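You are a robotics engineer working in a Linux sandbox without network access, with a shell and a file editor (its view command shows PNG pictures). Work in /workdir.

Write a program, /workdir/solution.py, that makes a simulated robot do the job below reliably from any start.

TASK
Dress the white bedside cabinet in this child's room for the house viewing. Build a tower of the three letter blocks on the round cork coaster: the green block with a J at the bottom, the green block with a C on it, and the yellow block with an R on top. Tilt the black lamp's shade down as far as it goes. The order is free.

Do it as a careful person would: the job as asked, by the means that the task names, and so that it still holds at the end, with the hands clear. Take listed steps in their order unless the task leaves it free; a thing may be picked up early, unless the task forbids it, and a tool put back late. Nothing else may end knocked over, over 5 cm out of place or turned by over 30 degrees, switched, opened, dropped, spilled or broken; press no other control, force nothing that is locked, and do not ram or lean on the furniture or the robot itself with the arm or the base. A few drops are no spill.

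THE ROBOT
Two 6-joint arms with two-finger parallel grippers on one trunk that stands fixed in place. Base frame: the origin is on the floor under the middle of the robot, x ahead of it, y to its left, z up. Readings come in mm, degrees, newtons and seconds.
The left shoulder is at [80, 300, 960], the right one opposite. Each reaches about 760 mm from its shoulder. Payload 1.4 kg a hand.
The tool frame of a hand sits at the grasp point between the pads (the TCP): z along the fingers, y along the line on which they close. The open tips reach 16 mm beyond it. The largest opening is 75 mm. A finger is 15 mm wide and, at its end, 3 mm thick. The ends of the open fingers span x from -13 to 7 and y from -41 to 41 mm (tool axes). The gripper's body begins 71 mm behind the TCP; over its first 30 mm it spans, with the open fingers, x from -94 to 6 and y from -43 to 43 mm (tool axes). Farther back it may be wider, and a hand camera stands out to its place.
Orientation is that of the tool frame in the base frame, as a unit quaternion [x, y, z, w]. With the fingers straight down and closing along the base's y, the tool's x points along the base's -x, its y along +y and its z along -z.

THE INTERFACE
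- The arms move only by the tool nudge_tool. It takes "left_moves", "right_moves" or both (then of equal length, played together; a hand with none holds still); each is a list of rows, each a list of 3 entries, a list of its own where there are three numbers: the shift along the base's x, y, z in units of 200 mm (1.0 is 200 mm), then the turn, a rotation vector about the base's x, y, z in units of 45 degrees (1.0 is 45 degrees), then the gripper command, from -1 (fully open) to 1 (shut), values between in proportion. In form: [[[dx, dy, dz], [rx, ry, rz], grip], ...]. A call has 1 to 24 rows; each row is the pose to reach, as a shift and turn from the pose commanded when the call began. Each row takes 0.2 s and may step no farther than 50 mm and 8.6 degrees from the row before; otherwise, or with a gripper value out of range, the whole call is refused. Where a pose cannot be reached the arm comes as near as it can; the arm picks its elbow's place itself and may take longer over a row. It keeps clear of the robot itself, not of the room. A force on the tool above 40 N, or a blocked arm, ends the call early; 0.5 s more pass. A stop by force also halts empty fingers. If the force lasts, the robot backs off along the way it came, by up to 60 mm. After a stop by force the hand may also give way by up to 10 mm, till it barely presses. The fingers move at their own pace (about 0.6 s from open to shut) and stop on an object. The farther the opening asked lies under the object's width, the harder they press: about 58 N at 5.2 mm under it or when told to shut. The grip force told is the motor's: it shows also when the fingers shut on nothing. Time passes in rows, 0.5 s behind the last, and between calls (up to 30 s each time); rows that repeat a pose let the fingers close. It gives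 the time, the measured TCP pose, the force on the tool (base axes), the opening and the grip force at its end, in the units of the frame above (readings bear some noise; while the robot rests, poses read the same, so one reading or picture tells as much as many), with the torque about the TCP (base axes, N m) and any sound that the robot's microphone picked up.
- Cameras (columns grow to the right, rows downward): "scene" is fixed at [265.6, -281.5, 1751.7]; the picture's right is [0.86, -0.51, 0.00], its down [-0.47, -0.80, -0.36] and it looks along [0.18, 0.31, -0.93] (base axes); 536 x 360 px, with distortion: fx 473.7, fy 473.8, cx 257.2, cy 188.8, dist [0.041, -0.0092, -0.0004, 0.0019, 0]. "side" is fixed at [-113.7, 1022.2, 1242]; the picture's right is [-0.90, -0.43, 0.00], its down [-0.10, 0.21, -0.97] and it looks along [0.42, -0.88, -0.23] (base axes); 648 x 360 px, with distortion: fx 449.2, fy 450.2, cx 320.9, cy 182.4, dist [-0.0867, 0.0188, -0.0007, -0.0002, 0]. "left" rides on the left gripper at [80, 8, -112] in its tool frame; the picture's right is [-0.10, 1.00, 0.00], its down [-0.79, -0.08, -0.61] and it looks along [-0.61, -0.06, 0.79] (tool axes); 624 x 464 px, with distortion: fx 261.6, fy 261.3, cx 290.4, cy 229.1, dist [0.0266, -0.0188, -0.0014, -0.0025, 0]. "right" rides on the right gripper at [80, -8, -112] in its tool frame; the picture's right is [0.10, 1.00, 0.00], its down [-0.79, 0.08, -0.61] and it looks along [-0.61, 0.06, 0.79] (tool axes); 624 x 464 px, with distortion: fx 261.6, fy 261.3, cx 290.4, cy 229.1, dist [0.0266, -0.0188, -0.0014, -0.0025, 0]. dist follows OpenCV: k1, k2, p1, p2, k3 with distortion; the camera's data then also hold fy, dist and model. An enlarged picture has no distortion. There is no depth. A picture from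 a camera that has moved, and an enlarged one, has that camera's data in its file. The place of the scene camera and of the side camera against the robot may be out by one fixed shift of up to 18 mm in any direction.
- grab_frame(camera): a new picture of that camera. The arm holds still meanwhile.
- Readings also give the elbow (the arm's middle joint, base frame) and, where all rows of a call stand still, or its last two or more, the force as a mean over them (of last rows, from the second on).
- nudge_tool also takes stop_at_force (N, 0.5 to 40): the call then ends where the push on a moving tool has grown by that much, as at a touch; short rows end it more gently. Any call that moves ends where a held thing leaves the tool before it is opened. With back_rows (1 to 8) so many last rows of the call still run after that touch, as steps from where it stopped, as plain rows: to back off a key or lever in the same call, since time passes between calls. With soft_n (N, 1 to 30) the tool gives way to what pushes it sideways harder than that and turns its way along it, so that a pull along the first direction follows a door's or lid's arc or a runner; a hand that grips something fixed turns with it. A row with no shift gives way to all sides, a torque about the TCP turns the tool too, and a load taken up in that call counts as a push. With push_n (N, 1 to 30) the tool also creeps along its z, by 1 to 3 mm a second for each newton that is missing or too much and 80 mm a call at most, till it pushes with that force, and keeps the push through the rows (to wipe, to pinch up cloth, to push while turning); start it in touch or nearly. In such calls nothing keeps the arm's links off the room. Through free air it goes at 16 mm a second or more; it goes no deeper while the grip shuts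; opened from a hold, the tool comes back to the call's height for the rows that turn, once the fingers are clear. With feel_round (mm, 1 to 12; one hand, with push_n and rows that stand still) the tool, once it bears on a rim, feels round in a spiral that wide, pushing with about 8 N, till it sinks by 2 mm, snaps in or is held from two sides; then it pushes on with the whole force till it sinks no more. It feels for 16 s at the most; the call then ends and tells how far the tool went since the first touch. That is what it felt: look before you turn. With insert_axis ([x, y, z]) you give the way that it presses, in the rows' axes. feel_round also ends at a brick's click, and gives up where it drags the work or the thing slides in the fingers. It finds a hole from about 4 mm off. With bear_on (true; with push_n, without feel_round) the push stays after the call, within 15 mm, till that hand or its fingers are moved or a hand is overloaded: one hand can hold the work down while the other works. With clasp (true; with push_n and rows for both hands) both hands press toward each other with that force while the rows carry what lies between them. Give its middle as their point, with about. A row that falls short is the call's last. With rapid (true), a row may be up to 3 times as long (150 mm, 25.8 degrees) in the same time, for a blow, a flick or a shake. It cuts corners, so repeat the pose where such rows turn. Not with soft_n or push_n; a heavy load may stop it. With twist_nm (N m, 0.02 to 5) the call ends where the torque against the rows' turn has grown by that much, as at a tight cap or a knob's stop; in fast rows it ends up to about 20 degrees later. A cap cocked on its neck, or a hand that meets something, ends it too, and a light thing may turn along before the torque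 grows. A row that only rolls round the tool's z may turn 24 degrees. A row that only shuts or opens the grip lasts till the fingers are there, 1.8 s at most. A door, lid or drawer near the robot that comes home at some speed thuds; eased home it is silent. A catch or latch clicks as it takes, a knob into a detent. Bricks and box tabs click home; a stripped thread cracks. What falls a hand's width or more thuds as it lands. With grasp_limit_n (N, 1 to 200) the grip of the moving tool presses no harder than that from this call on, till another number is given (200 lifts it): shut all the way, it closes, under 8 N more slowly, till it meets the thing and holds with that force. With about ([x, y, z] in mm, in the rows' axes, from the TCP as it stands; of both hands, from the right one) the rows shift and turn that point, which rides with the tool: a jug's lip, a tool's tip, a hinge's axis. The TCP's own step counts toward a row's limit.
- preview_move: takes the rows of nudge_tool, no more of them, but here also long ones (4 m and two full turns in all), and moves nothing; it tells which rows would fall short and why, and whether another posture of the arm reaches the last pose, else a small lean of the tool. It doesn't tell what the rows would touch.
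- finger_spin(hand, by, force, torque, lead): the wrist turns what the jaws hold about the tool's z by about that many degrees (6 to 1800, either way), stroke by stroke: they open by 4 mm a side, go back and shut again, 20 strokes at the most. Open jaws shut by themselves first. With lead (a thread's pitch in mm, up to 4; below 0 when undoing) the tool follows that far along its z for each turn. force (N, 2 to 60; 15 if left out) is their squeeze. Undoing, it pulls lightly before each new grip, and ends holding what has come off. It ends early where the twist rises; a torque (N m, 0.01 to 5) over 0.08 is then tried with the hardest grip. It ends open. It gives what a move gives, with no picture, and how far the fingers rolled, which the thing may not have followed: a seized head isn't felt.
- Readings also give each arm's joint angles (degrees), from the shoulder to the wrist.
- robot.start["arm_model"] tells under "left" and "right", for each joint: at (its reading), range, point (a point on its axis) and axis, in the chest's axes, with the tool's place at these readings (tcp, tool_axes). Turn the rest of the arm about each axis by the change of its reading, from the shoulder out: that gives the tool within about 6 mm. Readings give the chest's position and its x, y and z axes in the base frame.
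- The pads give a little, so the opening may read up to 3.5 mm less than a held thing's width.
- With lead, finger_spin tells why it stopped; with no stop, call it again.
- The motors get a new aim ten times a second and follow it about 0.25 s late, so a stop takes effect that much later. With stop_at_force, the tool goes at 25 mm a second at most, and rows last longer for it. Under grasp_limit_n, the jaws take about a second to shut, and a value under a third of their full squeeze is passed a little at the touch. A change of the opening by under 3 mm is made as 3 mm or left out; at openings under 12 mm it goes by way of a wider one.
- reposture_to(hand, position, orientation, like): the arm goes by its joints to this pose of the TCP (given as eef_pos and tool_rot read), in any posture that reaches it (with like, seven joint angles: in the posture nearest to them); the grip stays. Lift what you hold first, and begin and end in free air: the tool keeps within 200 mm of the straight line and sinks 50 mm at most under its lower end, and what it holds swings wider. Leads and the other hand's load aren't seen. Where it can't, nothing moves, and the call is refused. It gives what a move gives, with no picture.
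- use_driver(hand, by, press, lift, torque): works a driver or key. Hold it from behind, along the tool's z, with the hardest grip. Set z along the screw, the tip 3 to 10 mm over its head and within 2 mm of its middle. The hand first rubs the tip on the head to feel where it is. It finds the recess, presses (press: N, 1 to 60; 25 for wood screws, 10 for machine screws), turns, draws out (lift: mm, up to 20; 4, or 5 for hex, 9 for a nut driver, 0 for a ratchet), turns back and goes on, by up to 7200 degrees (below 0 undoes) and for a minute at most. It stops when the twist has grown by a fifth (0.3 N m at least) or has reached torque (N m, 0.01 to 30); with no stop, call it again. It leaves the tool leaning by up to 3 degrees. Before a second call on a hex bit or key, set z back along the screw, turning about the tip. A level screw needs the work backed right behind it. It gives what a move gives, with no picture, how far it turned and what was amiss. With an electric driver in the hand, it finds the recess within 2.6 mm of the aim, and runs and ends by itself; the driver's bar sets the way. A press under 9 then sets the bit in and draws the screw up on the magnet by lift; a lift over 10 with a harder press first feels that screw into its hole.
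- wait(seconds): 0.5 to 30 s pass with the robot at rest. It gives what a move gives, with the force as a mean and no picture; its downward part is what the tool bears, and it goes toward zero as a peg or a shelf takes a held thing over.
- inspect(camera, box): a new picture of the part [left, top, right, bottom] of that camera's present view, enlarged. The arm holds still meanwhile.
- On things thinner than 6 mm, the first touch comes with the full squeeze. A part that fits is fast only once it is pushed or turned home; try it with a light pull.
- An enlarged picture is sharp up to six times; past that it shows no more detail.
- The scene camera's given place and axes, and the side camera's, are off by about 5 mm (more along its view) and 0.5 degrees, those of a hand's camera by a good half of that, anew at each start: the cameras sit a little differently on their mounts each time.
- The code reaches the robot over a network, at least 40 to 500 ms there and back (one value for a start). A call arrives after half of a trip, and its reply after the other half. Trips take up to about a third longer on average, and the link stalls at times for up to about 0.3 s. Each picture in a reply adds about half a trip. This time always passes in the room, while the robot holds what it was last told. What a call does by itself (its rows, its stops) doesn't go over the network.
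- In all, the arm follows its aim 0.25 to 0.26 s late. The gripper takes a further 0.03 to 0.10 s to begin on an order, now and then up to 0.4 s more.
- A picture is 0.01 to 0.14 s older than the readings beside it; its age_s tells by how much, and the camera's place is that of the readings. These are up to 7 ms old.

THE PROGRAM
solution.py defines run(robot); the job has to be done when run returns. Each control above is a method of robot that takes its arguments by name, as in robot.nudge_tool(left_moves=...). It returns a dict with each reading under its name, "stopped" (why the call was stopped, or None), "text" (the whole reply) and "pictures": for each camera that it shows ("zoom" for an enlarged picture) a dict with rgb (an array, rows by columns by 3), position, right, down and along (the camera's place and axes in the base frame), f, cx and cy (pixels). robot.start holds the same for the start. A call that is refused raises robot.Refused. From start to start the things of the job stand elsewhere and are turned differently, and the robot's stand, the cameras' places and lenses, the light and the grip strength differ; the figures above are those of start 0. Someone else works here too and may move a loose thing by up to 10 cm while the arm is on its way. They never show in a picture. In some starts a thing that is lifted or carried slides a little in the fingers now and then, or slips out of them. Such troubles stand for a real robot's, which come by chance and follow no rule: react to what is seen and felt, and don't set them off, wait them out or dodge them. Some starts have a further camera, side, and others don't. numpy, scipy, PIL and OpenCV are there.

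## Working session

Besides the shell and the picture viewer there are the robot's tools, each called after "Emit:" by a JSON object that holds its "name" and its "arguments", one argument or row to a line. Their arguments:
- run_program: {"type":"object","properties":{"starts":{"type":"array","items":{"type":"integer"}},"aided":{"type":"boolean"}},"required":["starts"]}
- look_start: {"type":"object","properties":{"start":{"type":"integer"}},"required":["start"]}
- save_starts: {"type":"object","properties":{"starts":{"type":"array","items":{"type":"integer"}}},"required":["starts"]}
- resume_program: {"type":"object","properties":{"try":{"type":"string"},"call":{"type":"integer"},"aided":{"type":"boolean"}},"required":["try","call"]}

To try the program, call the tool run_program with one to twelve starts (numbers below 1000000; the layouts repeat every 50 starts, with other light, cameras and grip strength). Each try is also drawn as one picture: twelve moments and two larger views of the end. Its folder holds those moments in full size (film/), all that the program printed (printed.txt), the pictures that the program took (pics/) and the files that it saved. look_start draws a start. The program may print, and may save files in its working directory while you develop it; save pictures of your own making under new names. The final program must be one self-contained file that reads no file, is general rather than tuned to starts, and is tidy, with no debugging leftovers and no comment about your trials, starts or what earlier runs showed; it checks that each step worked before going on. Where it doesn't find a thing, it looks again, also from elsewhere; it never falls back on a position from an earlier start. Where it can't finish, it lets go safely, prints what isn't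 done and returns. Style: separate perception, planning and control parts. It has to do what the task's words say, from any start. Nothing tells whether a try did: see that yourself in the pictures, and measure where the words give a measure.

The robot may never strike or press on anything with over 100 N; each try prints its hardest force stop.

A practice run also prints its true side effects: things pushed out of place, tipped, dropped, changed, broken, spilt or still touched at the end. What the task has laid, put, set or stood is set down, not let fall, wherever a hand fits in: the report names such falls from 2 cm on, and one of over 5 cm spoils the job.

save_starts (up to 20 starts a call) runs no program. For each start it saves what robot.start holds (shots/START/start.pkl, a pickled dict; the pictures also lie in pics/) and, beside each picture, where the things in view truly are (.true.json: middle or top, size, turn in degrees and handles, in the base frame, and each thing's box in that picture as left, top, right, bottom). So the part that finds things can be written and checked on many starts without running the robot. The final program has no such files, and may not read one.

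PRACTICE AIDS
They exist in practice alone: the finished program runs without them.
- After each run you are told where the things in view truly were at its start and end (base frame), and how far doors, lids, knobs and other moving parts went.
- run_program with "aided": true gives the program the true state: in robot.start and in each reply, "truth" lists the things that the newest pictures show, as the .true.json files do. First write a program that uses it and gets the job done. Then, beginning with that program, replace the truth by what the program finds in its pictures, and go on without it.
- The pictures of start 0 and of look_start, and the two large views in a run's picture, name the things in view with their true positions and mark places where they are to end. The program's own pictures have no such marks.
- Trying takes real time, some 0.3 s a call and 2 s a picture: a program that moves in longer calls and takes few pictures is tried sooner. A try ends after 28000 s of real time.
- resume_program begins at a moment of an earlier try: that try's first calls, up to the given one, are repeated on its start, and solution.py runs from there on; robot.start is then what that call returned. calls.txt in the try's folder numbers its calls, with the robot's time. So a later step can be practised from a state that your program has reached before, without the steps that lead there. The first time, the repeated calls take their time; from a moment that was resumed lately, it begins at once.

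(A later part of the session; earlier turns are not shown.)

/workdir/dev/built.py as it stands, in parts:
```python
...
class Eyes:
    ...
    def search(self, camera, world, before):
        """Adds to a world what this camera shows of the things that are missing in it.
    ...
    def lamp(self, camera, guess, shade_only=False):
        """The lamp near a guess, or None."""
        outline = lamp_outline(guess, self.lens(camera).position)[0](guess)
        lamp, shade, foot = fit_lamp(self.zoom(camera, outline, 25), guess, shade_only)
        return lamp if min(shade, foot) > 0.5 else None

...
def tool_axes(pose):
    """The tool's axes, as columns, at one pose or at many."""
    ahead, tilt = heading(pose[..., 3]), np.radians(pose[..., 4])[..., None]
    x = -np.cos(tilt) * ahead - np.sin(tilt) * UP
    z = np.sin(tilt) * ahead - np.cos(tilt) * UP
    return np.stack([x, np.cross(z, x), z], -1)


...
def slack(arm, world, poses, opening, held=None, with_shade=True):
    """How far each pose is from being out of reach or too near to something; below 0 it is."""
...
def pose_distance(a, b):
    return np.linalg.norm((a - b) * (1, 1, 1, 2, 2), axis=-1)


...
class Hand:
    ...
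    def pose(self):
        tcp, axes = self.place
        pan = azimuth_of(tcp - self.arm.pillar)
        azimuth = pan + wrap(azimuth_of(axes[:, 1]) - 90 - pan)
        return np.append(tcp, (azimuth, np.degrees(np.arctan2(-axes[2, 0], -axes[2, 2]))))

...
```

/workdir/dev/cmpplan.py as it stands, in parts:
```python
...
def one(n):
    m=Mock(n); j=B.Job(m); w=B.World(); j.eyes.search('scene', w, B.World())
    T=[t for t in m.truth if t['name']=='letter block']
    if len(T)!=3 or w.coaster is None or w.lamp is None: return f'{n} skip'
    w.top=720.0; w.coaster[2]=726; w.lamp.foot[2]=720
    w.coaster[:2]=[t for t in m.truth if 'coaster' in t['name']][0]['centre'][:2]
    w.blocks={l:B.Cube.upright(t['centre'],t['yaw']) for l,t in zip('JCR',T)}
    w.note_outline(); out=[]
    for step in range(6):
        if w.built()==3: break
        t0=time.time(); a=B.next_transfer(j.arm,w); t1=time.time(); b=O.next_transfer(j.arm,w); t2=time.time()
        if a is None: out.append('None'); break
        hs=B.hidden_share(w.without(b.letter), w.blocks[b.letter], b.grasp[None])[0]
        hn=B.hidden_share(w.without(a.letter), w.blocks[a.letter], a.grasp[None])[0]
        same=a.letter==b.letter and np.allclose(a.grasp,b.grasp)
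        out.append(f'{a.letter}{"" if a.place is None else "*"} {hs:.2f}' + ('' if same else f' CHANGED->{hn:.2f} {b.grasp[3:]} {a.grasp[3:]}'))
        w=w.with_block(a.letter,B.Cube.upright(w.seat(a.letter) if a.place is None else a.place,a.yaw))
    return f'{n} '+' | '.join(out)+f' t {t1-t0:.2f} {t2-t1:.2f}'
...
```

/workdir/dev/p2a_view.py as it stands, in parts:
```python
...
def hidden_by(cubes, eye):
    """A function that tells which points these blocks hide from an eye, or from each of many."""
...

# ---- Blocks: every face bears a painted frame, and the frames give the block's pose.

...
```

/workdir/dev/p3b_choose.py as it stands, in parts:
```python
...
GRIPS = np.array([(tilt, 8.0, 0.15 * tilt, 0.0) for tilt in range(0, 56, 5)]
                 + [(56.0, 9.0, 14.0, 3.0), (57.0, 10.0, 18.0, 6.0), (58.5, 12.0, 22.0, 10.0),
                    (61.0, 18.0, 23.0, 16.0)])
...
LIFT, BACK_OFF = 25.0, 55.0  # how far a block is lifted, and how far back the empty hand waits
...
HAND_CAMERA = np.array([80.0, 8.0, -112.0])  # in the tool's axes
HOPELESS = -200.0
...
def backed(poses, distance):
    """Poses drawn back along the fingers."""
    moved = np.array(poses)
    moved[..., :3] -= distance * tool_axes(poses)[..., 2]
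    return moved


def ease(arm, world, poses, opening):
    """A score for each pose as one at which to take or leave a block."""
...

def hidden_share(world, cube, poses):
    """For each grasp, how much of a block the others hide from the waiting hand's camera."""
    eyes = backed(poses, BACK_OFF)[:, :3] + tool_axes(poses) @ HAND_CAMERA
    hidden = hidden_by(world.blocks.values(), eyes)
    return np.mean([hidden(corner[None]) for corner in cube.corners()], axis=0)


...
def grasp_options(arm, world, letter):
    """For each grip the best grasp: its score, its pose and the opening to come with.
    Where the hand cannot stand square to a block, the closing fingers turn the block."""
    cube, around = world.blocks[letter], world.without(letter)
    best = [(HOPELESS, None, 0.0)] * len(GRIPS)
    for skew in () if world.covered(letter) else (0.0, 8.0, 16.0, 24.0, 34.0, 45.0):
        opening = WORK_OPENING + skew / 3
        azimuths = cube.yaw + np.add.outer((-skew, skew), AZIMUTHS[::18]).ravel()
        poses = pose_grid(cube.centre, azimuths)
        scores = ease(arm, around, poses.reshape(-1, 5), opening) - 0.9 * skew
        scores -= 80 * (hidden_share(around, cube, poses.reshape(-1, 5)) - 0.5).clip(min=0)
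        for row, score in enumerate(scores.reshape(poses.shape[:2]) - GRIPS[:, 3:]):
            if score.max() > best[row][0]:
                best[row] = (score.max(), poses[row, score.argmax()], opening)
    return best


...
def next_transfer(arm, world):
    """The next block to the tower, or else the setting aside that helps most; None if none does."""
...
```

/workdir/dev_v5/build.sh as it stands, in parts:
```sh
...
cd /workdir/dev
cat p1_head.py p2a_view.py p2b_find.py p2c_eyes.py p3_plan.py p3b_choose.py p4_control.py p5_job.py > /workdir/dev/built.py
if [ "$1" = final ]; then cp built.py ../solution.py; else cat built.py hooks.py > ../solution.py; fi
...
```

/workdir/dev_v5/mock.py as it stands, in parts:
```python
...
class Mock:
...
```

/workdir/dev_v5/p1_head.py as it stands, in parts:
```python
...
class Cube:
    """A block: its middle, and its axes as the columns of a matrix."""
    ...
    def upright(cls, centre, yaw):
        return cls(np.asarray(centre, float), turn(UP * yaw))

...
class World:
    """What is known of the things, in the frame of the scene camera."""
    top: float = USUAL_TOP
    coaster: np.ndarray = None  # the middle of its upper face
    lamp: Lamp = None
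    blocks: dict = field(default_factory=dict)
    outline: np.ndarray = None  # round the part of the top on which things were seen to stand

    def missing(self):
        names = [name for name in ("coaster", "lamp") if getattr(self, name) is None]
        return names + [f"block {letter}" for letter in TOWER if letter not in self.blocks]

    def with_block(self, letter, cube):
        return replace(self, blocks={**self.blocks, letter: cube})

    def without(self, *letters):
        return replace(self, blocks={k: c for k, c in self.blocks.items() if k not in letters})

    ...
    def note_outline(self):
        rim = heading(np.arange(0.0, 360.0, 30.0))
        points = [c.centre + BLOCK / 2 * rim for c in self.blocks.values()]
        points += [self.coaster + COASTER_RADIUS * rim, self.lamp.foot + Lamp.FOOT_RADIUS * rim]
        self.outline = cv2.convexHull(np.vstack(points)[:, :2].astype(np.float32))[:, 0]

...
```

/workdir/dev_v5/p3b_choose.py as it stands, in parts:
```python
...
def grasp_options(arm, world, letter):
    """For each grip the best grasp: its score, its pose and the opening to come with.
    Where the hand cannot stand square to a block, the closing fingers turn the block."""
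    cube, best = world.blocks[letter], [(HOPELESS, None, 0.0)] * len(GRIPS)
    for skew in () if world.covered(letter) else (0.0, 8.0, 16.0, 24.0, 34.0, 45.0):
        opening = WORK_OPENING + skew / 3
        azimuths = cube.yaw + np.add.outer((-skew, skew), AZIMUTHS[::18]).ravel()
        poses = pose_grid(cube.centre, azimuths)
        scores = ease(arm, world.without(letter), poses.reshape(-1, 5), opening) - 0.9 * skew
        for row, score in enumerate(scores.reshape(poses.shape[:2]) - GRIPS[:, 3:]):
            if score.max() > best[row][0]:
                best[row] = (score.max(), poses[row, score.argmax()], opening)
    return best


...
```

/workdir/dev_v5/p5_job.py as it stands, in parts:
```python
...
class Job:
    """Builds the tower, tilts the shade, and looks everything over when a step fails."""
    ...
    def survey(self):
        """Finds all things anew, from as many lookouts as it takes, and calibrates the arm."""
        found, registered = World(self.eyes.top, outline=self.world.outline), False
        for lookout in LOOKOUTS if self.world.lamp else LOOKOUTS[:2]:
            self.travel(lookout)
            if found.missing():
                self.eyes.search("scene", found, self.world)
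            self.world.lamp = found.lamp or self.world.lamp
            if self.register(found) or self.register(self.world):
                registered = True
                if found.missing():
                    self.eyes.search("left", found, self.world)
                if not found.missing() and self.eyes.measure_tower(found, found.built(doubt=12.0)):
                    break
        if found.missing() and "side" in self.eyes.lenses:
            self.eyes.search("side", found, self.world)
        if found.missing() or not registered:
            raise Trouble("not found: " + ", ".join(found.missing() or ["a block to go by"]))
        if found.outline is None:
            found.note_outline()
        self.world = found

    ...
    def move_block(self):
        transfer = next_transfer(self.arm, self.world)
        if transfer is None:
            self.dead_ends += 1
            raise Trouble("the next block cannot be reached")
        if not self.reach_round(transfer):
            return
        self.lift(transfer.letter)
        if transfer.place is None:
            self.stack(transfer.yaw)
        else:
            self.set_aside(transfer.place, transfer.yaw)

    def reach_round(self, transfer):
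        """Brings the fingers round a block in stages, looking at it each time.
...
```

View /workdir/view/out.png

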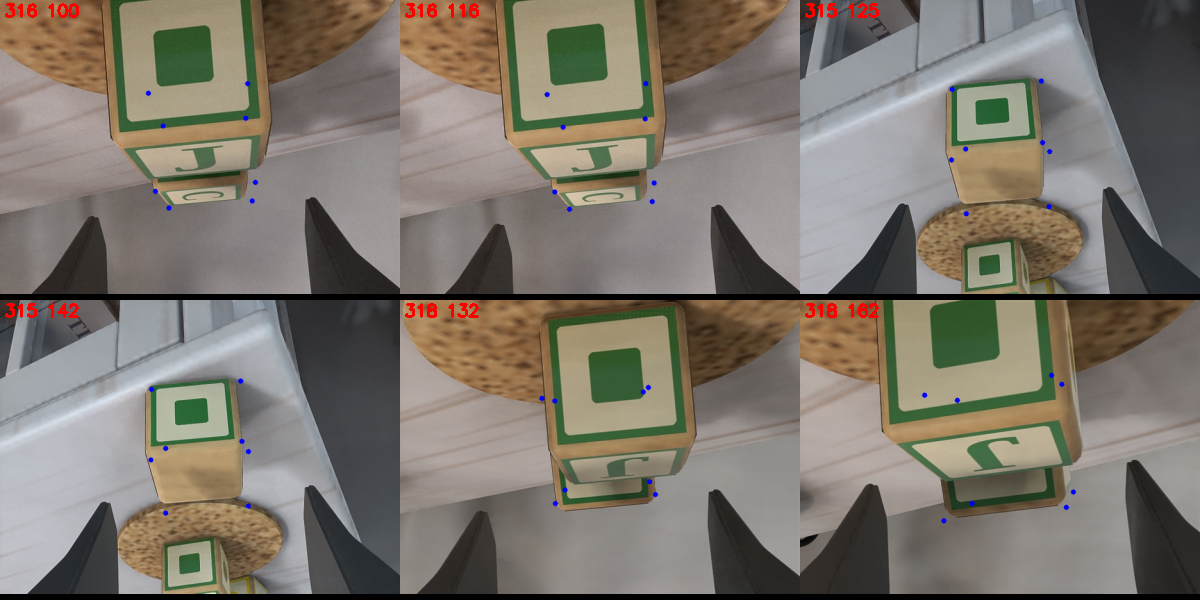

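```bash
cd /workdir/dev; python - <<'E'
def sub(f,a,b):
    s=open(f).read(); assert s.count(a)==1,(f,a,s.count(a))
    open(f,'w').write(s.replace(a,b))
sub('p3b_choose.py','''def hidden_share(world, cube, poses):
    """For each grasp, how much of a block the others hide from the waiting hand's camera."""
    eyes = backed(poses, BACK_OFF)[:, :3] + tool_axes(poses) @ HAND_CAMERA
    hidden = hidden_by(world.blocks.values(), eyes)
    return np.mean([hidden(corner[None]) for corner in cube.corners()], axis=0)
''','''def doubt_cost(world, letter, grasps):
    """A cost for each grasp at which other blocks would hide the block from the hand's camera,
    or which has been tried again and again."""
    eyes = backed(grasps, BACK_OFF)[:, :3] + tool_axes(grasps) @ HAND_CAMERA
    hidden = hidden_by(world.without(letter).blocks.values(), eyes)
    corners = sum(hidden(corner[None]) for corner in world.blocks[letter].corners())
    tries = sum(pose_distance(grasps, tried) < 30 for tried in world.tried_grasps)
    return 12.0 * np.clip(corners - 2, 0, 4) + 20.0 * np.maximum(tries - 1, 0)
''')
sub('p3b_choose.py','''    cube, around = world.blocks[letter], world.without(letter)
    best = [(HOPELESS, None, 0.0)] * len(GRIPS)
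''','''    cube, best = world.blocks[letter], [(HOPELESS, None, 0.0)] * len(GRIPS)
''')
sub('p3b_choose.py','''        scores = ease(arm, around, poses.reshape(-1, 5), opening) - 0.9 * skew
        scores -= 80 * (hidden_share(around, cube, poses.reshape(-1, 5)) - 0.5).clip(min=0)
''','''        scores = ease(arm, world.without(letter), poses.reshape(-1, 5), opening) - 0.9 * skew
        scores -= doubt_cost(world, letter, poses.reshape(-1, 5))
''')
sub('p1_head.py','''on which things were seen to stand
''','''on which things were seen to stand
    tried_grasps: list = field(default_factory=list)
''')
sub('p5_job.py','''        found, registered = World(self.eyes.top, outline=self.world.outline), False
''','''        found = replace(self.world, top=self.eyes.top, coaster=None, lamp=None, blocks={})
        registered = False
''')
sub('p5_job.py','''        if not self.reach_round(transfer):
''','''        self.world.tried_grasps.append(transfer.grasp)
        if not self.reach_round(transfer):
''')
sub('p2a_view.py','''# ---- Blocks: every face bears a painted frame, and the frames give the block's pose.''','''# ---- Blocks: the top and the sides bear painted frames, which give the block's pose.''')
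E
./build.sh dev
sed -i 's/hs=B.hidden_share(w.without(b.letter), w.blocks\[b.letter\], b.grasp\[None\])\[0\]/hs=B.doubt_cost(w,b.letter,b.grasp[None])[0]/; s/hn=B.hidden_share(w.without(a.letter), w.blocks\[a.letter\], a.grasp\[None\])\[0\]/hn=B.doubt_cost(w,a.letter,a.grasp[None])[0]/' cmpplan.py; OMP_NUM_THREADS=1 python cmpplan.py | grep -v "J 0.00 | C 0.00 | R 0.00"
cat > opt.py <<'E'
import numpy as np, built as B
from mock import Mock
np.set_printoptions(precision=1,suppress=True,linewidth=200)
for n,J,C,R in ((16,((590,64,743),66),((655,30,737),-25),((572,-59,737),-55)),(18,((535,87,743),-114),((582,58,742),156),((428,-76,737),103))):
    m=Mock(n); j=B.Job(m); w=B.World(); j.eyes.search('scene', w, B.World())
    T=[t for t in m.truth if t['name']=='letter block']
    w.top=720.0; w.coaster[2]=726; w.lamp.foot[2]=720
    w.coaster[:2]=[t for t in m.truth if 'coaster' in t['name']][0]['centre'][:2]
    w.blocks={l:B.Cube.upright(t['centre'],t['yaw']) for l,t in zip('JCR',T)}; w.note_outline()
    w.blocks={l:B.Cube.upright(*c) for l,c in zip('JCR',(J,C,R))}
    for k in range(10):
        t=B.next_transfer(j.arm,w)
        if t is None: print(None); break
        print(n,t.letter,t.grasp,t.opening,t.place,'cost',B.doubt_cost(w,t.letter,t.grasp[None]),'room',B.slack(j.arm,w.without(t.letter),t.grasp,t.opening)); w.tried_grasps.append(t.grasp)
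E
python opt.py
```

```text
1880 ../solution.py
16 C [648.5  32.  745.  -17.   45. ] 62.666666666666664 None cost [0.] room [12.4]
16 C [648.5  32.  745.  -17.   45. ] 62.666666666666664 None cost [0.] room [12.4]
16 C [649.9  34.4 745.  -41.   45. ] 65.33333333333333 None cost [0.] room [8.3]
16 C [649.9  34.4 745.  -41.   45. ] 65.33333333333333 None cost [0.] room [8.3]
16 C [648.5  32.  745.  -17.   45. ] 62.666666666666664 None cost [20.] room [12.4]
16 C [649.9  34.4 745.  -41.   45. ] 65.33333333333333 None cost [20.] room [8.3]
16 C [639.9  39.8 747.  -33.   57. ] 62.666666666666664 None cost [24.] room [5.9]
16 C [639.9  39.8 747.  -33.   57. ] 62.666666666666664 None cost [24.] room [5.9]
16 C [648.5  32.  745.  -17.   45. ] 62.666666666666664 None cost [40.] room [12.4]
16 C [651.1  36.4 745.  -59.   50. ] 71.33333333333333 None cost [0.] room [-1.3]
18 C [577.5  60.8 750.  -32.   35. ] 62.666666666666664 None cost [0.] room [17.5]
18 C [577.5  60.8 750.  -32.   35. ] 62.666666666666664 None cost [0.] room [17.5]
18 C [575.5  59.9 750.  -16.   45. ] 62.666666666666664 None cost [0.] room [2.1]
18 C [575.5  59.9 750.  -16.   45. ] 62.666666666666664 None cost [0.] room [2.1]
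18 C [578.5  61.9 750.  -48.   35. ] 68.0 None cost [0.] room [9.3]
18 C [578.5  61.9 750.  -48.   35. ] 68.0 None cost [0.] room [9.3]
18 C [577.5  60.8 750.  -32.   35. ] 62.666666666666664 None cost [20.] room [17.5]
18 C [577.   63.6 750.  -48.   50. ] 68.0 None cost [0.] room [5.]
18 C [577.   63.6 750.  -48.   50. ] 68.0 None cost [0.] room [5.]
18 C [575.6  62.  750.  -32.   50. ] 62.666666666666664 None cost [24.] room [11.5]
```

```bash
cd /workdir/dev; python mkharness.py '{"316":["lose","C",70,330,-6,30],"318":["lose","C",44,300,0,10],"315":["lose","R",85,330,-6,20],"319":["lose","R",90,330,-6,0],"320":["lose","C",75,330,-6,0],"321":["lose","R",80,300,-6,45],"323":["lose","C",80,0,-6,20],"324":["lose","R",100,330,-6,10],"325":["lose","R",75,30,-6,30],"326":["lose","C",90,300,-6,45]}'; python -m py_compile ../solution.py
```

```text
(no output)
```

Emit:
{"name": "run_program", "arguments": {
  "starts": [315,316,318,319,320,321,323,324,325,326],
  "aided": true
}}

```text
start 315: the program ran to its end; ended at 283 s after 213 calls; force stops 0; side effects: none; picture: runs/036_start315/film.png
truly, at the start (base frame, mm): letter block middle [435.0, 225.0, 737.0], turned 91.0 degrees; coaster top [543.0, 153.0, 726.0], turned -85.0 degrees; letter block middle [663.0, 203.0, 737.0], turned -150.0 degrees; letter block middle [525.0, -47.0, 737.0], turned -11.0 degrees; lamp shade middle [597.0, -100.0, 1045.0], turned to 33.0 degrees (shut -30.0, open 35.0); coaster middle [543.0, 153.0, 723.0], turned -85.0 degrees; desk lamp middle [610.0, -195.0, 871.0], turned -82.0 degrees; lamp switch middle [609.0, -191.0, 1037.0], turned to 90.0 degrees (shut 0.0, open 90.0)
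truly, at the end (base frame, mm): letter block middle [544.0, 152.0, 743.0], turned 75.0 degrees; coaster top [543.0, 153.0, 726.0], turned -85.0 degrees; letter block middle [540.0, 152.0, 777.0], turned -104.0 degrees; letter block middle [540.0, 154.0, 811.0], turned -13.0 degrees; lamp shade middle [598.0, -102.0, 984.0], turned to -30.0 degrees (shut -30.0, open 35.0); coaster middle [543.0, 153.0, 723.0], turned -85.0 degrees; desk lamp middle [611.0, -195.0, 871.0], turned -82.0 degrees; lamp switch middle [605.0, -151.0, 1063.0], turned to 90.0 degrees (shut 0.0, open 90.0)
truly, parts that move: lamp shade turns from -30 (shut) to 35 (open) degrees: 33 at the start, -30 to 33 on the way, -30 at the end; lamp switch turns from 0 (shut) to 90 (open) degrees: 90 at the start, 90 to 90 on the way, 90 at the end; cabinet left door turns from 0 (shut) to 105 (open) degrees: 0 at the start, 0 to 0 on the way, 0 at the end; cabinet right door turns from 0 (shut) to 105 (open) degrees: 0 at the start, 0 to 0 on the way, 0 at the end
MODE ['lose', 'R', 85, 330, -6, 20]
Looking again: C is not where it was.
Looking again: harness: block lost.
The tower stands and the shade is down.

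start 316: the program ran to its end; ended at 549 s after 362 calls; force stops 0; side effects: none; picture: runs/036_start316/film.png
truly, at the start (base frame, mm): letter block middle [543.0, 207.0, 737.0], turned 87.0 degrees; coaster top [590.0, 65.0, 726.0], turned 27.0 degrees; letter block middle [723.0, 96.0, 737.0], turned -30.0 degrees; letter block middle [572.0, -59.0, 737.0], turned -55.0 degrees; lamp shade middle [597.0, -100.0, 1045.0], turned to 33.0 degrees (shut -30.0, open 35.0); desk lamp middle [610.0, -195.0, 871.0], turned -82.0 degrees; lamp switch middle [609.0, -191.0, 1037.0], turned to 90.0 degrees (shut 0.0, open 90.0); coaster middle [590.0, 65.0, 723.0], turned 27.0 degrees
truly, at the end (base frame, mm): letter block middle [584.0, 58.0, 743.0], turned 64.0 degrees; coaster top [590.0, 65.0, 726.0], turned 27.0 degrees; letter block middle [586.0, 58.0, 777.0], turned -28.0 degrees; letter block middle [587.0, 60.0, 811.0], turned -27.0 degrees; lamp shade middle [597.0, -102.0, 984.0], turned to -30.0 degrees (shut -30.0, open 35.0); coaster middle [590.0, 65.0, 723.0], turned 27.0 degrees; desk lamp middle [610.0, -195.0, 871.0], turned -82.0 degrees; lamp switch middle [604.0, -151.0, 1063.0], turned to 90.0 degrees (shut 0.0, open 90.0)
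truly, parts that move: lamp shade turns from -30 (shut) to 35 (open) degrees: 33 at the start, -30 to 33 on the way, -30 at the end; lamp switch turns from 0 (shut) to 90 (open) degrees: 90 at the start, 90 to 90 on the way, 90 at the end; cabinet left door turns from 0 (shut) to 105 (open) degrees: 0 at the start, 0 to 0 on the way, 0 at the end; tide pools book cover turns from 0 (shut) to 180 (open) degrees: -0 at the start, -0 to -0 on the way, -0 at the end; cabinet right door turns from 0 (shut) to 105 (open) degrees: 0 at the start, 0 to 0 on the way, 0 at the end
MODE ['lose', 'C', 70, 330, -6, 30]
Looking again: harness: block lost.
Looking again: C is not where it was.
Looking again: C is not where it was.
Looking again: C is not where it was.
Looking again: C is not where it was.
Looking again: C is not where it was.
Looking again: C is not where it was.
Looking again: C is not where it was.
The tower stands and the shade is down.

start 318: the program ran to its end; ended at 225 s after 178 calls; force stops 0; side effects: none; picture: runs/036_start318/film.png
truly, at the start (base frame, mm): letter block middle [431.0, 243.0, 737.0], turned -62.0 degrees; coaster top [533.0, 87.0, 726.0], turned -3.0 degrees; letter block middle [569.0, 256.0, 737.0], turned 171.0 degrees; letter block middle [428.0, -76.0, 737.0], turned 103.0 degrees; lamp shade middle [547.0, -50.0, 1045.0], turned to 33.0 degrees (shut -30.0, open 35.0); desk lamp middle [560.0, -145.0, 871.0], turned -82.0 degrees; lamp switch middle [559.0, -141.0, 1037.0], turned to 90.0 degrees (shut 0.0, open 90.0); coaster middle [533.0, 87.0, 723.0], turned -3.0 degrees
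truly, at the end (base frame, mm): letter block middle [532.0, 82.0, 743.0], turned -120.0 degrees; coaster top [533.0, 87.0, 726.0], turned -3.0 degrees; letter block middle [531.0, 82.0, 777.0], turned 149.0 degrees; letter block middle [531.0, 83.0, 811.0], turned 58.0 degrees; lamp shade middle [549.0, -52.0, 984.0], turned to -30.0 degrees (shut -30.0, open 35.0); coaster middle [533.0, 87.0, 723.0], turned -3.0 degrees; desk lamp middle [561.0, -145.0, 871.0], turned -83.0 degrees; lamp switch middle [555.0, -101.0, 1063.0], turned to 90.0 degrees (shut 0.0, open 90.0)
truly, parts that move: lamp shade turns from -30 (shut) to 35 (open) degrees: 33 at the start, -30 to 33 on the way, -30 at the end; lamp switch turns from 0 (shut) to 90 (open) degrees: 90 at the start, 90 to 90 on the way, 90 at the end; cabinet left door turns from 0 (shut) to 105 (open) degrees: 0 at the start, 0 to 0 on the way, 0 at the end; tide pools book cover turns from 0 (shut) to 180 (open) degrees: -0 at the start, -0 to -0 on the way, -0 at the end; cabinet right door turns from 0 (shut) to 105 (open) degrees: 0 at the start, 0 to 0 on the way, 0 at the end
MODE ['lose', 'C', 44, 300, 0, 10]
Looking again: harness: block lost.
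The tower stands and the shade is down.

start 319: the program ran to its end; ended at 370 s after 265 calls; force stops 0; side effects: none; picture: runs/036_start319/film.png
truly, at the start (base frame, mm): letter block middle [499.0, 172.0, 737.0], turned 142.0 degrees; coaster top [561.0, -5.0, 726.0], turned 128.0 degrees; letter block middle [663.0, 46.0, 737.0], turned 86.0 degrees; letter block middle [420.0, -140.0, 737.0], turned 110.0 degrees; lamp shade middle [547.0, -150.0, 1045.0], turned to 33.0 degrees (shut -30.0, open 35.0); desk lamp middle [560.0, -245.0, 871.0], turned -82.0 degrees; lamp switch middle [559.0, -241.0, 1037.0], turned to 90.0 degrees (shut 0.0, open 90.0); coaster middle [561.0, -5.0, 723.0], turned 128.0 degrees
truly, at the end (base frame, mm): letter block middle [561.0, -5.0, 743.0], turned 151.0 degrees; coaster top [561.0, -5.0, 726.0], turned 128.0 degrees; letter block middle [562.0, -5.0, 777.0], turned 60.0 degrees; letter block middle [635.0, -48.0, 737.0], turned 153.0 degrees; lamp shade middle [549.0, -152.0, 984.0], turned to -30.0 degrees (shut -30.0, open 35.0); lamp switch middle [555.0, -201.0, 1063.0], turned to 90.0 degrees (shut 0.0, open 90.0); desk lamp middle [561.0, -245.0, 871.0], turned -83.0 degrees; coaster middle [561.0, -5.0, 723.0], turned 128.0 degrees
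truly, parts that move: lamp shade turns from -30 (shut) to 35 (open) degrees: 33 at the start, -30 to 33 on the way, -30 at the end; lamp switch turns from 0 (shut) to 90 (open) degrees: 90 at the start, 90 to 90 on the way, 90 at the end; cabinet left door turns from 0 (shut) to 105 (open) degrees: 0 at the start, 0 to 0 on the way, 0 at the end; cabinet right door turns from 0 (shut) to 105 (open) degrees: 0 at the start, 0 to 0 on the way, 0 at the end; tide pools book cover turns from 0 (shut) to 180 (open) degrees: -0 at the start, -0 to -0 on the way, -0 at the end
MODE ['lose', 'R', 90, 330, -6, 0]
Looking again: harness: block lost.
Looking again: the next block cannot be reached.
Looking again: R is not where it was.
Looking again: R is not where it was.
Looking again: R is not where it was.
Looking again: the next block cannot be reached.
Looking again: the next block cannot be reached.
Not done: block R is not in the tower.

start 320: the program ran to its end; ended at 535 s after 342 calls; force stops 0; side effects: none; picture: runs/036_start320/film.png
truly, at the start (base frame, mm): letter block middle [545.0, 192.0, 737.0], turned -37.0 degrees; coaster top [599.0, -3.0, 726.0], turned 137.0 degrees; letter block middle [621.0, 156.0, 737.0], turned 91.0 degrees; letter block middle [449.0, -69.0, 737.0], turned -25.0 degrees; lamp shade middle [597.0, -100.0, 1045.0], turned to 33.0 degrees (shut -30.0, open 35.0); desk lamp middle [610.0, -195.0, 871.0], turned -82.0 degrees; lamp switch middle [609.0, -191.0, 1037.0], turned to 90.0 degrees (shut 0.0, open 90.0); coaster middle [599.0, -3.0, 723.0], turned 137.0 degrees
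truly, at the end (base frame, mm): letter block middle [575.0, 8.0, 743.0], turned -66.0 degrees; coaster top [576.0, 7.0, 726.0], turned 137.0 degrees; letter block middle [576.0, 7.0, 777.0], turned 25.0 degrees; letter block middle [578.0, 8.0, 811.0], turned -65.0 degrees; lamp shade middle [597.0, -102.0, 984.0], turned to -30.0 degrees (shut -30.0, open 35.0); desk lamp middle [610.0, -195.0, 871.0], turned -82.0 degrees; lamp switch middle [604.0, -151.0, 1063.0], turned to 90.0 degrees (shut 0.0, open 90.0); coaster middle [576.0, 7.0, 723.0], turned 137.0 degrees
truly, parts that move: lamp shade turns from -30 (shut) to 35 (open) degrees: 33 at the start, -30 to 33 on the way, -30 at the end; lamp switch turns from 0 (shut) to 90 (open) degrees: 90 at the start, 90 to 90 on the way, 90 at the end; cabinet left door turns from 0 (shut) to 105 (open) degrees: 0 at the start, 0 to 0 on the way, 0 at the end; tide pools book cover turns from 0 (shut) to 180 (open) degrees: -0 at the start, -0 to -0 on the way, -0 at the end; cabinet right door turns from 0 (shut) to 105 (open) degrees: 0 at the start, 0 to 0 on the way, 0 at the end
MODE ['lose', 'C', 75, 330, -6, 0]
Looking again: harness: block lost.
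The tower stands and the shade is down.

start 321: the program ran to its end; ended at 309 s after 215 calls; force stops 0; side effects: block tipped; picture: runs/036_start321/film.png
truly, at the start (base frame, mm): letter block middle [495.0, 189.0, 737.0], turned -50.0 degrees; coaster top [530.0, 22.0, 726.0], turned -175.0 degrees; letter block middle [662.0, 141.0, 737.0], turned -172.0 degrees; letter block middle [390.0, -12.0, 737.0], turned 153.0 degrees; lamp shade middle [547.0, -100.0, 1045.0], turned to 33.0 degrees (shut -30.0, open 35.0); desk lamp middle [560.0, -195.0, 871.0], turned -82.0 degrees; lamp switch middle [559.0, -191.0, 1037.0], turned to 90.0 degrees (shut 0.0, open 90.0); coaster middle [530.0, 22.0, 723.0], turned -175.0 degrees
truly, at the end (base frame, mm): letter block middle [525.0, 38.0, 743.0], turned -30.0 degrees; coaster top [526.0, 37.0, 726.0], turned -175.0 degrees; letter block middle [525.0, 37.0, 777.0], turned -29.0 degrees; letter block middle [527.0, 37.0, 811.0], turned 61.0 degrees; lamp shade middle [551.0, -102.0, 984.0], turned to -30.0 degrees (shut -30.0, open 35.0); desk lamp middle [562.0, -195.0, 871.0], turned -83.0 degrees; lamp switch middle [557.0, -152.0, 1063.0], turned to 90.0 degrees (shut 0.0, open 90.0); coaster middle [526.0, 37.0, 723.0], turned -175.0 degrees
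truly, parts that move: lamp shade turns from -30 (shut) to 35 (open) degrees: 33 at the start, -30 to 33 on the way, -30 at the end; lamp switch turns from 0 (shut) to 90 (open) degrees: 90 at the start, 90 to 90 on the way, 90 at the end; cabinet left door turns from 0 (shut) to 105 (open) degrees: 0 at the start, 0 to 0 on the way, 0 at the end; tide pools book cover turns from 0 (shut) to 180 (open) degrees: -0 at the start, -0 to -0 on the way, -0 at the end; cabinet right door turns from 0 (shut) to 105 (open) degrees: 0 at the start, 0 to 0 on the way, 0 at the end
MODE ['lose', 'R', 80, 300, -6, 45]
Looking again: harness: block lost.
The tower stands and the shade is down.

start 323: the program ran to its end; ended at 290 s after 208 calls; force stops 0; side effects: none; picture: runs/036_start323/film.png
truly, at the start (base frame, mm): letter block middle [518.0, 133.0, 737.0], turned -89.0 degrees; coaster top [562.0, 26.0, 726.0], turned -43.0 degrees; letter block middle [651.0, 156.0, 737.0], turned 19.0 degrees; letter block middle [409.0, -56.0, 737.0], turned -163.0 degrees; lamp shade middle [547.0, -50.0, 1045.0], turned to 33.0 degrees (shut -30.0, open 35.0); desk lamp middle [560.0, -145.0, 871.0], turned -82.0 degrees; lamp switch middle [559.0, -141.0, 1037.0], turned to 90.0 degrees (shut 0.0, open 90.0); coaster middle [562.0, 26.0, 723.0], turned -43.0 degrees
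truly, at the end (base frame, mm): letter block middle [538.0, 36.0, 743.0], turned -130.0 degrees; coaster top [539.0, 36.0, 726.0], turned -43.0 degrees; letter block middle [537.0, 35.0, 777.0], turned -40.0 degrees; letter block middle [538.0, 36.0, 811.0], turned -130.0 degrees; lamp shade middle [550.0, -53.0, 984.0], turned to -30.0 degrees (shut -30.0, open 35.0); coaster middle [539.0, 36.0, 723.0], turned -43.0 degrees; desk lamp middle [562.0, -145.0, 871.0], turned -83.0 degrees; lamp switch middle [556.0, -102.0, 1063.0], turned to 90.0 degrees (shut 0.0, open 90.0)
truly, parts that move: lamp shade turns from -30 (shut) to 35 (open) degrees: 33 at the start, -30 to 33 on the way, -30 at the end; lamp switch turns from 0 (shut) to 90 (open) degrees: 90 at the start, 90 to 90 on the way, 90 at the end; cabinet left door turns from 0 (shut) to 105 (open) degrees: 0 at the start, 0 to 0 on the way, 0 at the end; cabinet right door turns from 0 (shut) to 105 (open) degrees: 0 at the start, 0 to 0 on the way, 0 at the end; tide pools book cover turns from 0 (shut) to 180 (open) degrees: -0 at the start, -0 to -0 on the way, -0 at the end
MODE ['lose', 'C', 80, 0, -6, 20]
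Looking again: harness: block lost.
The tower stands and the shade is down.

start 324: the program ran to its end; ended at 266 s after 199 calls; force stops 0; side effects: none; picture: runs/036_start324/film.png
truly, at the start (base frame, mm): letter block middle [536.0, 118.0, 737.0], turned -55.0 degrees; coaster top [450.0, 60.0, 726.0], turned -90.0 degrees; letter block middle [603.0, 186.0, 737.0], turned 46.0 degrees; letter block middle [347.0, -27.0, 737.0], turned -121.0 degrees; lamp shade middle [497.0, -100.0, 1045.0], turned to 33.0 degrees (shut -30.0, open 35.0); desk lamp middle [510.0, -195.0, 871.0], turned -82.0 degrees; lamp switch middle [509.0, -191.0, 1037.0], turned to 90.0 degrees (shut 0.0, open 90.0); coaster middle [450.0, 60.0, 723.0], turned -90.0 degrees
truly, at the end (base frame, mm): letter block middle [451.0, 59.0, 743.0], turned -30.0 degrees; coaster top [450.0, 60.0, 726.0], turned -90.0 degrees; letter block middle [451.0, 59.0, 777.0], turned 61.0 degrees; letter block middle [453.0, 57.0, 811.0], turned -119.0 degrees; lamp shade middle [499.0, -102.0, 984.0], turned to -30.0 degrees (shut -30.0, open 35.0); desk lamp middle [511.0, -195.0, 871.0], turned -83.0 degrees; lamp switch middle [506.0, -152.0, 1063.0], turned to 90.0 degrees (shut 0.0, open 90.0); coaster middle [450.0, 60.0, 723.0], turned -90.0 degrees
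truly, parts that move: lamp shade turns from -30 (shut) to 35 (open) degrees: 33 at the start, -30 to 33 on the way, -30 at the end; lamp switch turns from 0 (shut) to 90 (open) degrees: 90 at the start, 90 to 90 on the way, 90 at the end; tide pools book cover turns from 0 (shut) to 180 (open) degrees: -0 at the start, -0 to -0 on the way, -0 at the end; cabinet left door turns from 0 (shut) to 105 (open) degrees: 0 at the start, 0 to 0 on the way, 0 at the end; cabinet right door turns from 0 (shut) to 105 (open) degrees: 0 at the start, 0 to 0 on the way, 0 at the end
MODE ['lose', 'R', 100, 330, -6, 10]
Looking again: harness: block lost.
The tower stands and the shade is down.

start 325: the program ran to its end; ended at 256 s after 183 calls; force stops 0; side effects: none; picture: runs/036_start325/film.png
truly, at the start (base frame, mm): letter block middle [459.0, 115.0, 737.0], turned -32.0 degrees; coaster top [530.0, 10.0, 726.0], turned -165.0 degrees; letter block middle [658.0, 78.0, 737.0], turned -36.0 degrees; letter block middle [436.0, -120.0, 737.0], turned 66.0 degrees; lamp shade middle [547.0, -150.0, 1045.0], turned to 33.0 degrees (shut -30.0, open 35.0); desk lamp middle [560.0, -245.0, 871.0], turned -82.0 degrees; lamp switch middle [559.0, -241.0, 1037.0], turned to 90.0 degrees (shut 0.0, open 90.0); coaster middle [530.0, 10.0, 723.0], turned -165.0 degrees
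truly, at the end (base frame, mm): letter block middle [531.0, 8.0, 743.0], turned -35.0 degrees; coaster top [530.0, 10.0, 726.0], turned -165.0 degrees; letter block middle [529.0, 8.0, 777.0], turned -34.0 degrees; letter block middle [528.0, 7.0, 811.0], turned 147.0 degrees; lamp shade middle [548.0, -152.0, 984.0], turned to -30.0 degrees (shut -30.0, open 35.0); desk lamp middle [560.0, -245.0, 871.0], turned -82.0 degrees; lamp switch middle [554.0, -201.0, 1063.0], turned to 90.0 degrees (shut 0.0, open 90.0); coaster middle [530.0, 10.0, 723.0], turned -165.0 degrees
truly, parts that move: lamp shade turns from -30 (shut) to 35 (open) degrees: 33 at the start, -30 to 33 on the way, -30 at the end; lamp switch turns from 0 (shut) to 90 (open) degrees: 90 at the start, 90 to 90 on the way, 90 at the end; cabinet left door turns from 0 (shut) to 105 (open) degrees: 0 at the start, 0 to 0 on the way, 0 at the end; cabinet right door turns from 0 (shut) to 105 (open) degrees: 0 at the start, 0 to 0 on the way, 0 at the end
MODE ['lose', 'R', 75, 30, -6, 30]
Looking again: harness: block lost.
The tower stands and the shade is down.

start 326: the program ran to its end; ended at 279 s after 172 calls; force stops 0; side effects: none; picture: runs/036_start326/film.png
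truly, at the start (base frame, mm): letter block middle [419.0, 151.0, 737.0], turned -156.0 degrees; coaster top [397.0, 60.0, 726.0], turned -179.0 degrees; letter block middle [530.0, 159.0, 737.0], turned -107.0 degrees; letter block middle [374.0, -145.0, 737.0], turned 54.0 degrees; lamp shade middle [497.0, -100.0, 1045.0], turned to 33.0 degrees (shut -30.0, open 35.0); desk lamp middle [510.0, -195.0, 871.0], turned -82.0 degrees; lamp switch middle [509.0, -191.0, 1037.0], turned to 90.0 degrees (shut 0.0, open 90.0); coaster middle [397.0, 60.0, 723.0], turned -179.0 degrees
truly, at the end (base frame, mm): letter block middle [397.0, 61.0, 743.0], turned -125.0 degrees; coaster top [397.0, 62.0, 726.0], turned -178.0 degrees; letter block middle [399.0, 60.0, 777.0], turned 145.0 degrees; letter block middle [401.0, 62.0, 811.0], turned 57.0 degrees; lamp shade middle [501.0, -102.0, 984.0], turned to -30.0 degrees (shut -30.0, open 35.0); desk lamp middle [512.0, -195.0, 871.0], turned -83.0 degrees; coaster middle [397.0, 62.0, 723.0], turned -178.0 degrees; lamp switch middle [507.0, -152.0, 1063.0], turned to 90.0 degrees (shut 0.0, open 90.0)
truly, parts that move: lamp shade turns from -30 (shut) to 35 (open) degrees: 33 at the start, -30 to 33 on the way, -30 at the end; lamp switch turns from 0 (shut) to 90 (open) degrees: 90 at the start, 90 to 90 on the way, 90 at the end; cabinet left door turns from 0 (shut) to 105 (open) degrees: 0 at the start, 0 to 0 on the way, 0 at the end; tide pools book cover turns from 0 (shut) to 180 (open) degrees: -0 at the start, -0 to -0 on the way, -0 at the end; cabinet right door turns from 0 (shut) to 105 (open) degrees: 0 at the start, 0 to 0 on the way, 0 at the end
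MODE ['lose', 'C', 90, 300, -6, 45]
Looking again: harness: block lost.
The tower stands and the shade is down.
```

```bash
cd /workdir; for s in 320 323 321; do echo == $s; grep -n "HARNESS" -A40 runs/036_start$s/out.txt | grep -v "cube\|letter\|cal=\|lamp" | cut -c1-200 | head -32; done
```

```text
== 320
118:[ 55    84s] HARNESS sets C at [676.1 -18.3 764.8]
119-[ 56    88s]     move [670.7 -15.  799.8 -30.3  49.3] err [ 7.8 -1.5 18.6  0.3  1.9] F [-7.7  3.   1.9]
120-[ 57    89s]     move [670.7 -15.  799.8 -30.3  49.3] err [-1.1  0.7 -0.4  0.  -0. ] F [ 2.2 -1.1  1. ]
121-[ 58    92s]     move [670.7 -15.  771.8 -30.3  49.3] err [ 0.3 -1.6  4.  -0.1  0.3] F [-7.3  4.1  1.6]
122-[ 59    93s]     move [670.7 -15.  771.8 -30.3  49.3] err [ 2.2 -0.8  3.9 -0.4  0.4] F [-4.  1.  2.]
123-[ 60    95s]     move [670.7 -15.  771.8 -30.3  49.3] err [ 3.4 -1.9  4.  -0.2  1.1] F [ 3.5 -1.3  2. ]
124-[ 61    97s]     move [670.7 -15.  771.8 -30.3  49.3] err [ 3.4 -1.2  3.6 -0.1  0.8] F [-10.2   5.    3.8]
125-[ 61    97s] LET_GO
126-[ 62    98s]     open 60.00 60.00
127-[ 63   101s]     move [636.9   5.5 809.9 -30.3  49.8] err [-12.9   4.5 -30.6   0.3  -3.8] F [ 5.6 -2.5 -2.7]
128-[ 64   103s]     move [636.9   5.5 809.9 -30.3  49.8] err [-2.6  1.1 -2.6  0.1 -0.4] F [ 2.1 -2.9 -2.7]
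129-Looking again: harness: block lost.
130-[ 65   105s]     open 0.00 0.00
131-[ 66   107s]     move [615.6  17.7 839.6 -30.5  49.9] err [ 1.9  0.8  0.5  0.3 -0.2] F [ 5.2 -2.3 -1.9]
132-[ 67   109s]     open 60.00 60.00
133-[ 67   109s] SURVEY
134-[ 69   116s]     move [360. 320. 930. -35.  50.] err [-0.4  0.3 -2.  -0.1  0.2] F [3.1 0.8 0. ]
135-[ 71   116s]      coaster [580.   -7.9 749.7] q 0.87
143-[ 76   116s]   search scene top 747.77 co [578.4  -8.5 753.8] {J: Cube([567.4  -6.  770.8] yaw -37.4 lean 0.0), R: Cube([452.4 -83.  764.8] yaw -25.6 lean 0.0)} Lamp([ 613.1 -207.5  747.8] az 98.8
145-[ 77   116s]     calib R ([-4.2  2.5 -1.4], [ 0.7  0.4 -0.2])
148-[ 78   116s]    miss J ([-1.4  3.   1.1], [-0.2 -0.4  0.7])
151-[ 80   116s]   search left top 747.77 co [578.4  -8.5 753.8] {J: Cube([567.4  -6.  770.8] yaw -37.4 lean 0.0), R: Cube([452.4 -83.  764.8] yaw -25.6 lean 0.0), C: Cube([678.1 -12.3 764.8] yaw -29.
152-[ 81   116s]      coaster [579.1  -8.6 753.8] q 0.83
154-[ 81   116s]   tower True ([-11.2   3.2   0. ]) (-36.84)
156-[ 82   125s]     open 60.00 60.00
157-[ 84   132s]     move [631.8  14.1 804.3 -29.7  55. ] err [ 1.4 -1.2  0.5  0.1  0.3] F [-4.8  3.4  1.5]
== 323
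124:[ 56    79s] HARNESS sets C at [638.7  25.7 755.4]
125-[ 57    83s]     move [631.7  27.1 788.2 -34.7  49.6] err [ 5.7  4.1 17.1  0.7  1.3] F [-12.3   4.8   0.9]
126-[ 58    85s]     move [631.7  27.1 788.2 -34.7  49.6] err [-0.9 -2.1  0.6 -0.4 -0.2] F [-5.4  3.2  1.1]
127-[ 59    88s]     move [631.7  27.1 760.2 -34.7  49.6] err [ 2.2 -2.3  5.1 -0.1  0.6] F [-4.2  3.1  3.1]
128-[ 60    89s]     move [631.7  27.1 760.2 -34.7  49.6] err [ 3.2 -2.4  5.2 -0.1  0.7] F [-1.2  0.9  2.6]
129-[ 61    91s]     move [631.7  27.1 760.2 -34.7  49.6] err [ 4.1 -1.7  4.9  0.   1.1] F [0.2 0.3 3. ]
130-[ 62    92s]     move [631.7  27.1 760.2 -34.7  49.6] err [ 4.4 -2.2  4.7 -0.   1.5] F [-0.5 -0.5  3.6]
131-[ 62    92s] LET_GO
132-[ 63    94s]     open 60.00 60.00
133-[ 64    96s]     move [598.1  50.  797.  -34.7  50.2] err [-12.3   4.3 -28.4   0.3  -3.7] F [ 4.9 -3.  -2.6]
134-[ 65    98s]     move [598.1  50.  797.  -34.7  50.2] err [-4.3  1.4 -6.4  0.1 -1. ] F [ 0.3 -0.9 -2.6]
135-[ 66   100s]     move [598.1  50.  797.  -34.7  50.2] err [ 0.9 -0.6  1.  -0.2  0.2] F [-0.9 -0.2 -2.5]
136-Looking again: harness: block lost.
137-[ 67   102s]     open 0.00 0.00
138-[ 68   104s]     move [581.5  62.9 829.  -34.7  50.9] err [ 2.7 -2.   4.1  0.1  0.8] F [ 4.9 -2.9 -2.1]
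139-[ 69   105s]     open 60.00 60.00
140-[ 69   105s] SURVEY
141-[ 70   110s]     move [360. 320. 930. -35.  50.] err [3.  1.6 6.4 0.3 0.5] F [ 3.3  0.6 -0.5]
142-[ 71   112s]     move [360. 320. 930. -35.  50.] err [ 1.8  0.6  5.3 -0.1  0.4] F [1.  0.5 1.1]
143-[ 72   113s]     move [360. 320. 930. -35.  50.] err [-0.9  0.1  0.8 -0.3  0.1] F [ 0.  -0.3  1.2]
144-[ 74   113s]      coaster [535.2  35.1 745.7] q 0.89
150-[ 78   113s]   search scene top 738.39 co [535.5  35.1 744.4] {J: Cube([518.6  43.9 761.4] yaw 32.0 lean 0.0), R: Cube([407.7 -56.2 755.4] yaw 17.6 lean 0.0)} Lamp([ 560.  -144.   738.4] az 98.6 e
152-[ 79   113s]     calib R ([-2.5  9.  -2.2], [ 0.2  0.5 -0.2])
155-[ 80   113s]    miss J ([-0.9  1.8 -0.4], [-0.4  0.4 -0.1])
158-[ 82   113s]   search left top 738.39 co [535.5  35.1 744.4] {J: Cube([518.6  43.9 761.4] yaw 32.0 lean 0.0), R: Cube([407.7 -56.2 755.4] yaw 17.6 lean 0.0), C: Cube([642.1  26.  755.4] yaw -34.4 
159-[ 83   113s]      coaster [534.2  37.1 744.3] q 0.86
161-[ 83   113s]   tower True ([-17.1   9.1   0. ]) (31.93)
163-[ 84   120s]     open 60.00 60.00
164-[ 85   124s]     move [492.2  86.3 804.7 -58.1  50. ] err [-3.4  1.1 -1.6  0.   0.2] F [-3.9  1.6  1. ]
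== 321
170:[ 77   111s] HARNESS sets R at [570.4 -43.8 758.3]
171-[ 78   116s]     move [502.7 -43.7 835.2 -72.2  70.2] err [ 0.9 -4.5 10.3  0.2  1. ] F [-3.8  1.2  1.4]
172-[ 79   117s]     move [502.7 -43.7 835.2 -72.2  70.2] err [ 1.6 -0.5  2.5 -0.2  0.4] F [-1.7 -0.3  1.7]
173-[ 80   120s]     move [599.5 -42.7 833.  -72.4  59.8] err [-1.4 -0.9 -0.4 -0.3  0.2] F [-11.4   3.8   1.6]
174-[ 81   122s]     move [567.8 -39.2 793.1 -79.5  41.9] err [3.2 3.3 0.7 0.5 0.2] F [-13.5   7.3   1.5]
175-[ 82   125s]     move [567.8 -39.2 765.1 -79.5  41.9] err [ 5.2 -4.3 12.1 -0.2  0.8] F [-7.1  3.4  2.2]
176-[ 83   127s]     move [567.8 -39.2 765.1 -79.5  41.9] err [ 8.  -6.5 12.3 -0.2  1.9] F [-1.7  1.3  5.2]
177-[ 84   129s]     move [567.8 -39.2 765.1 -79.5  41.9] err [ 3.3 -4.4  3.  -0.4  1.3] F [ 3.7 -1.7  5.5]
178-[ 85   130s]     move [567.8 -39.2 765.1 -79.5  41.9] err [ 2.4 -3.1  2.7 -0.3  0.9] F [-5.2  2.   6.2]
179-[ 85   130s] LET_GO
180-[ 86   132s]     open 60.00 60.10
181-[ 87   134s]     move [559.3  -2.5 803.3 -79.7  41.7] err [-17.9   9.2 -36.    0.4  -3.9] F [ 5.7 -2.3 -2. ]
182-[ 88   137s]     move [559.3  -2.5 803.3 -79.7  41.7] err [-2.6  4.5 -4.   0.4 -1.2] F [ 6.  -2.7 -2.8]
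183-[ 89   138s]     move [559.3  -2.5 803.3 -79.7  41.7] err [ 0.9  1.3  1.   0.  -0.1] F [-0.5 -1.2 -1.5]
184-Looking again: harness: block lost.
185-[ 90   140s]     open 0.00 0.00
186-[ 91   142s]     move [558.1  17.4 839.3 -79.6  41.7] err [ 2.4 -2.2 -0.2  0.3  0.6] F [ 6.5 -3.3 -0.4]
187-[ 92   143s]     open 60.00 59.50
188-[ 92   143s] SURVEY
189-[ 94   150s]     move [360. 320. 930. -35.  50.] err [ 0.7 -0.1 -0.2  0.2 -0.1] F [2.7 0.3 0.7]
190-[ 96   150s]      coaster [526.6  40.5 746.9] q 1.00
198-[100   150s]   search scene top 741.30 co [526.5  40.4 747.3] {R: Cube([567.7 -44.9 758.3] yaw 14.0 lean 0.0), J: Cube([524.8  41.  764.3] yaw -29.8 lean 0.0)} Lamp([ 561.  -189.1  741.3] az 98.2 
201-[101   150s]     calib J ([-2.9  8.9 -7.3], [ 0.9  0.3 -0. ])
203-[102   150s]      coaster [528.2  38.  746.3] q 0.64
204-[102   150s]    miss coaster ([ 1.7 -2.4 -1. ], [0. 0. 0.])
208-[105   150s]   search left top 741.30 co [526.5  40.4 747.3] {R: Cube([567.7 -44.9 758.3] yaw 14.0 lean 0.0), J: Cube([524.8  41.  764.3] yaw -29.8 lean 0.0), C: Cube([465.6  85.5 758.3] yaw -35.5
209-[106   150s]      coaster [528.2  38.3 746.5] q 0.61
```

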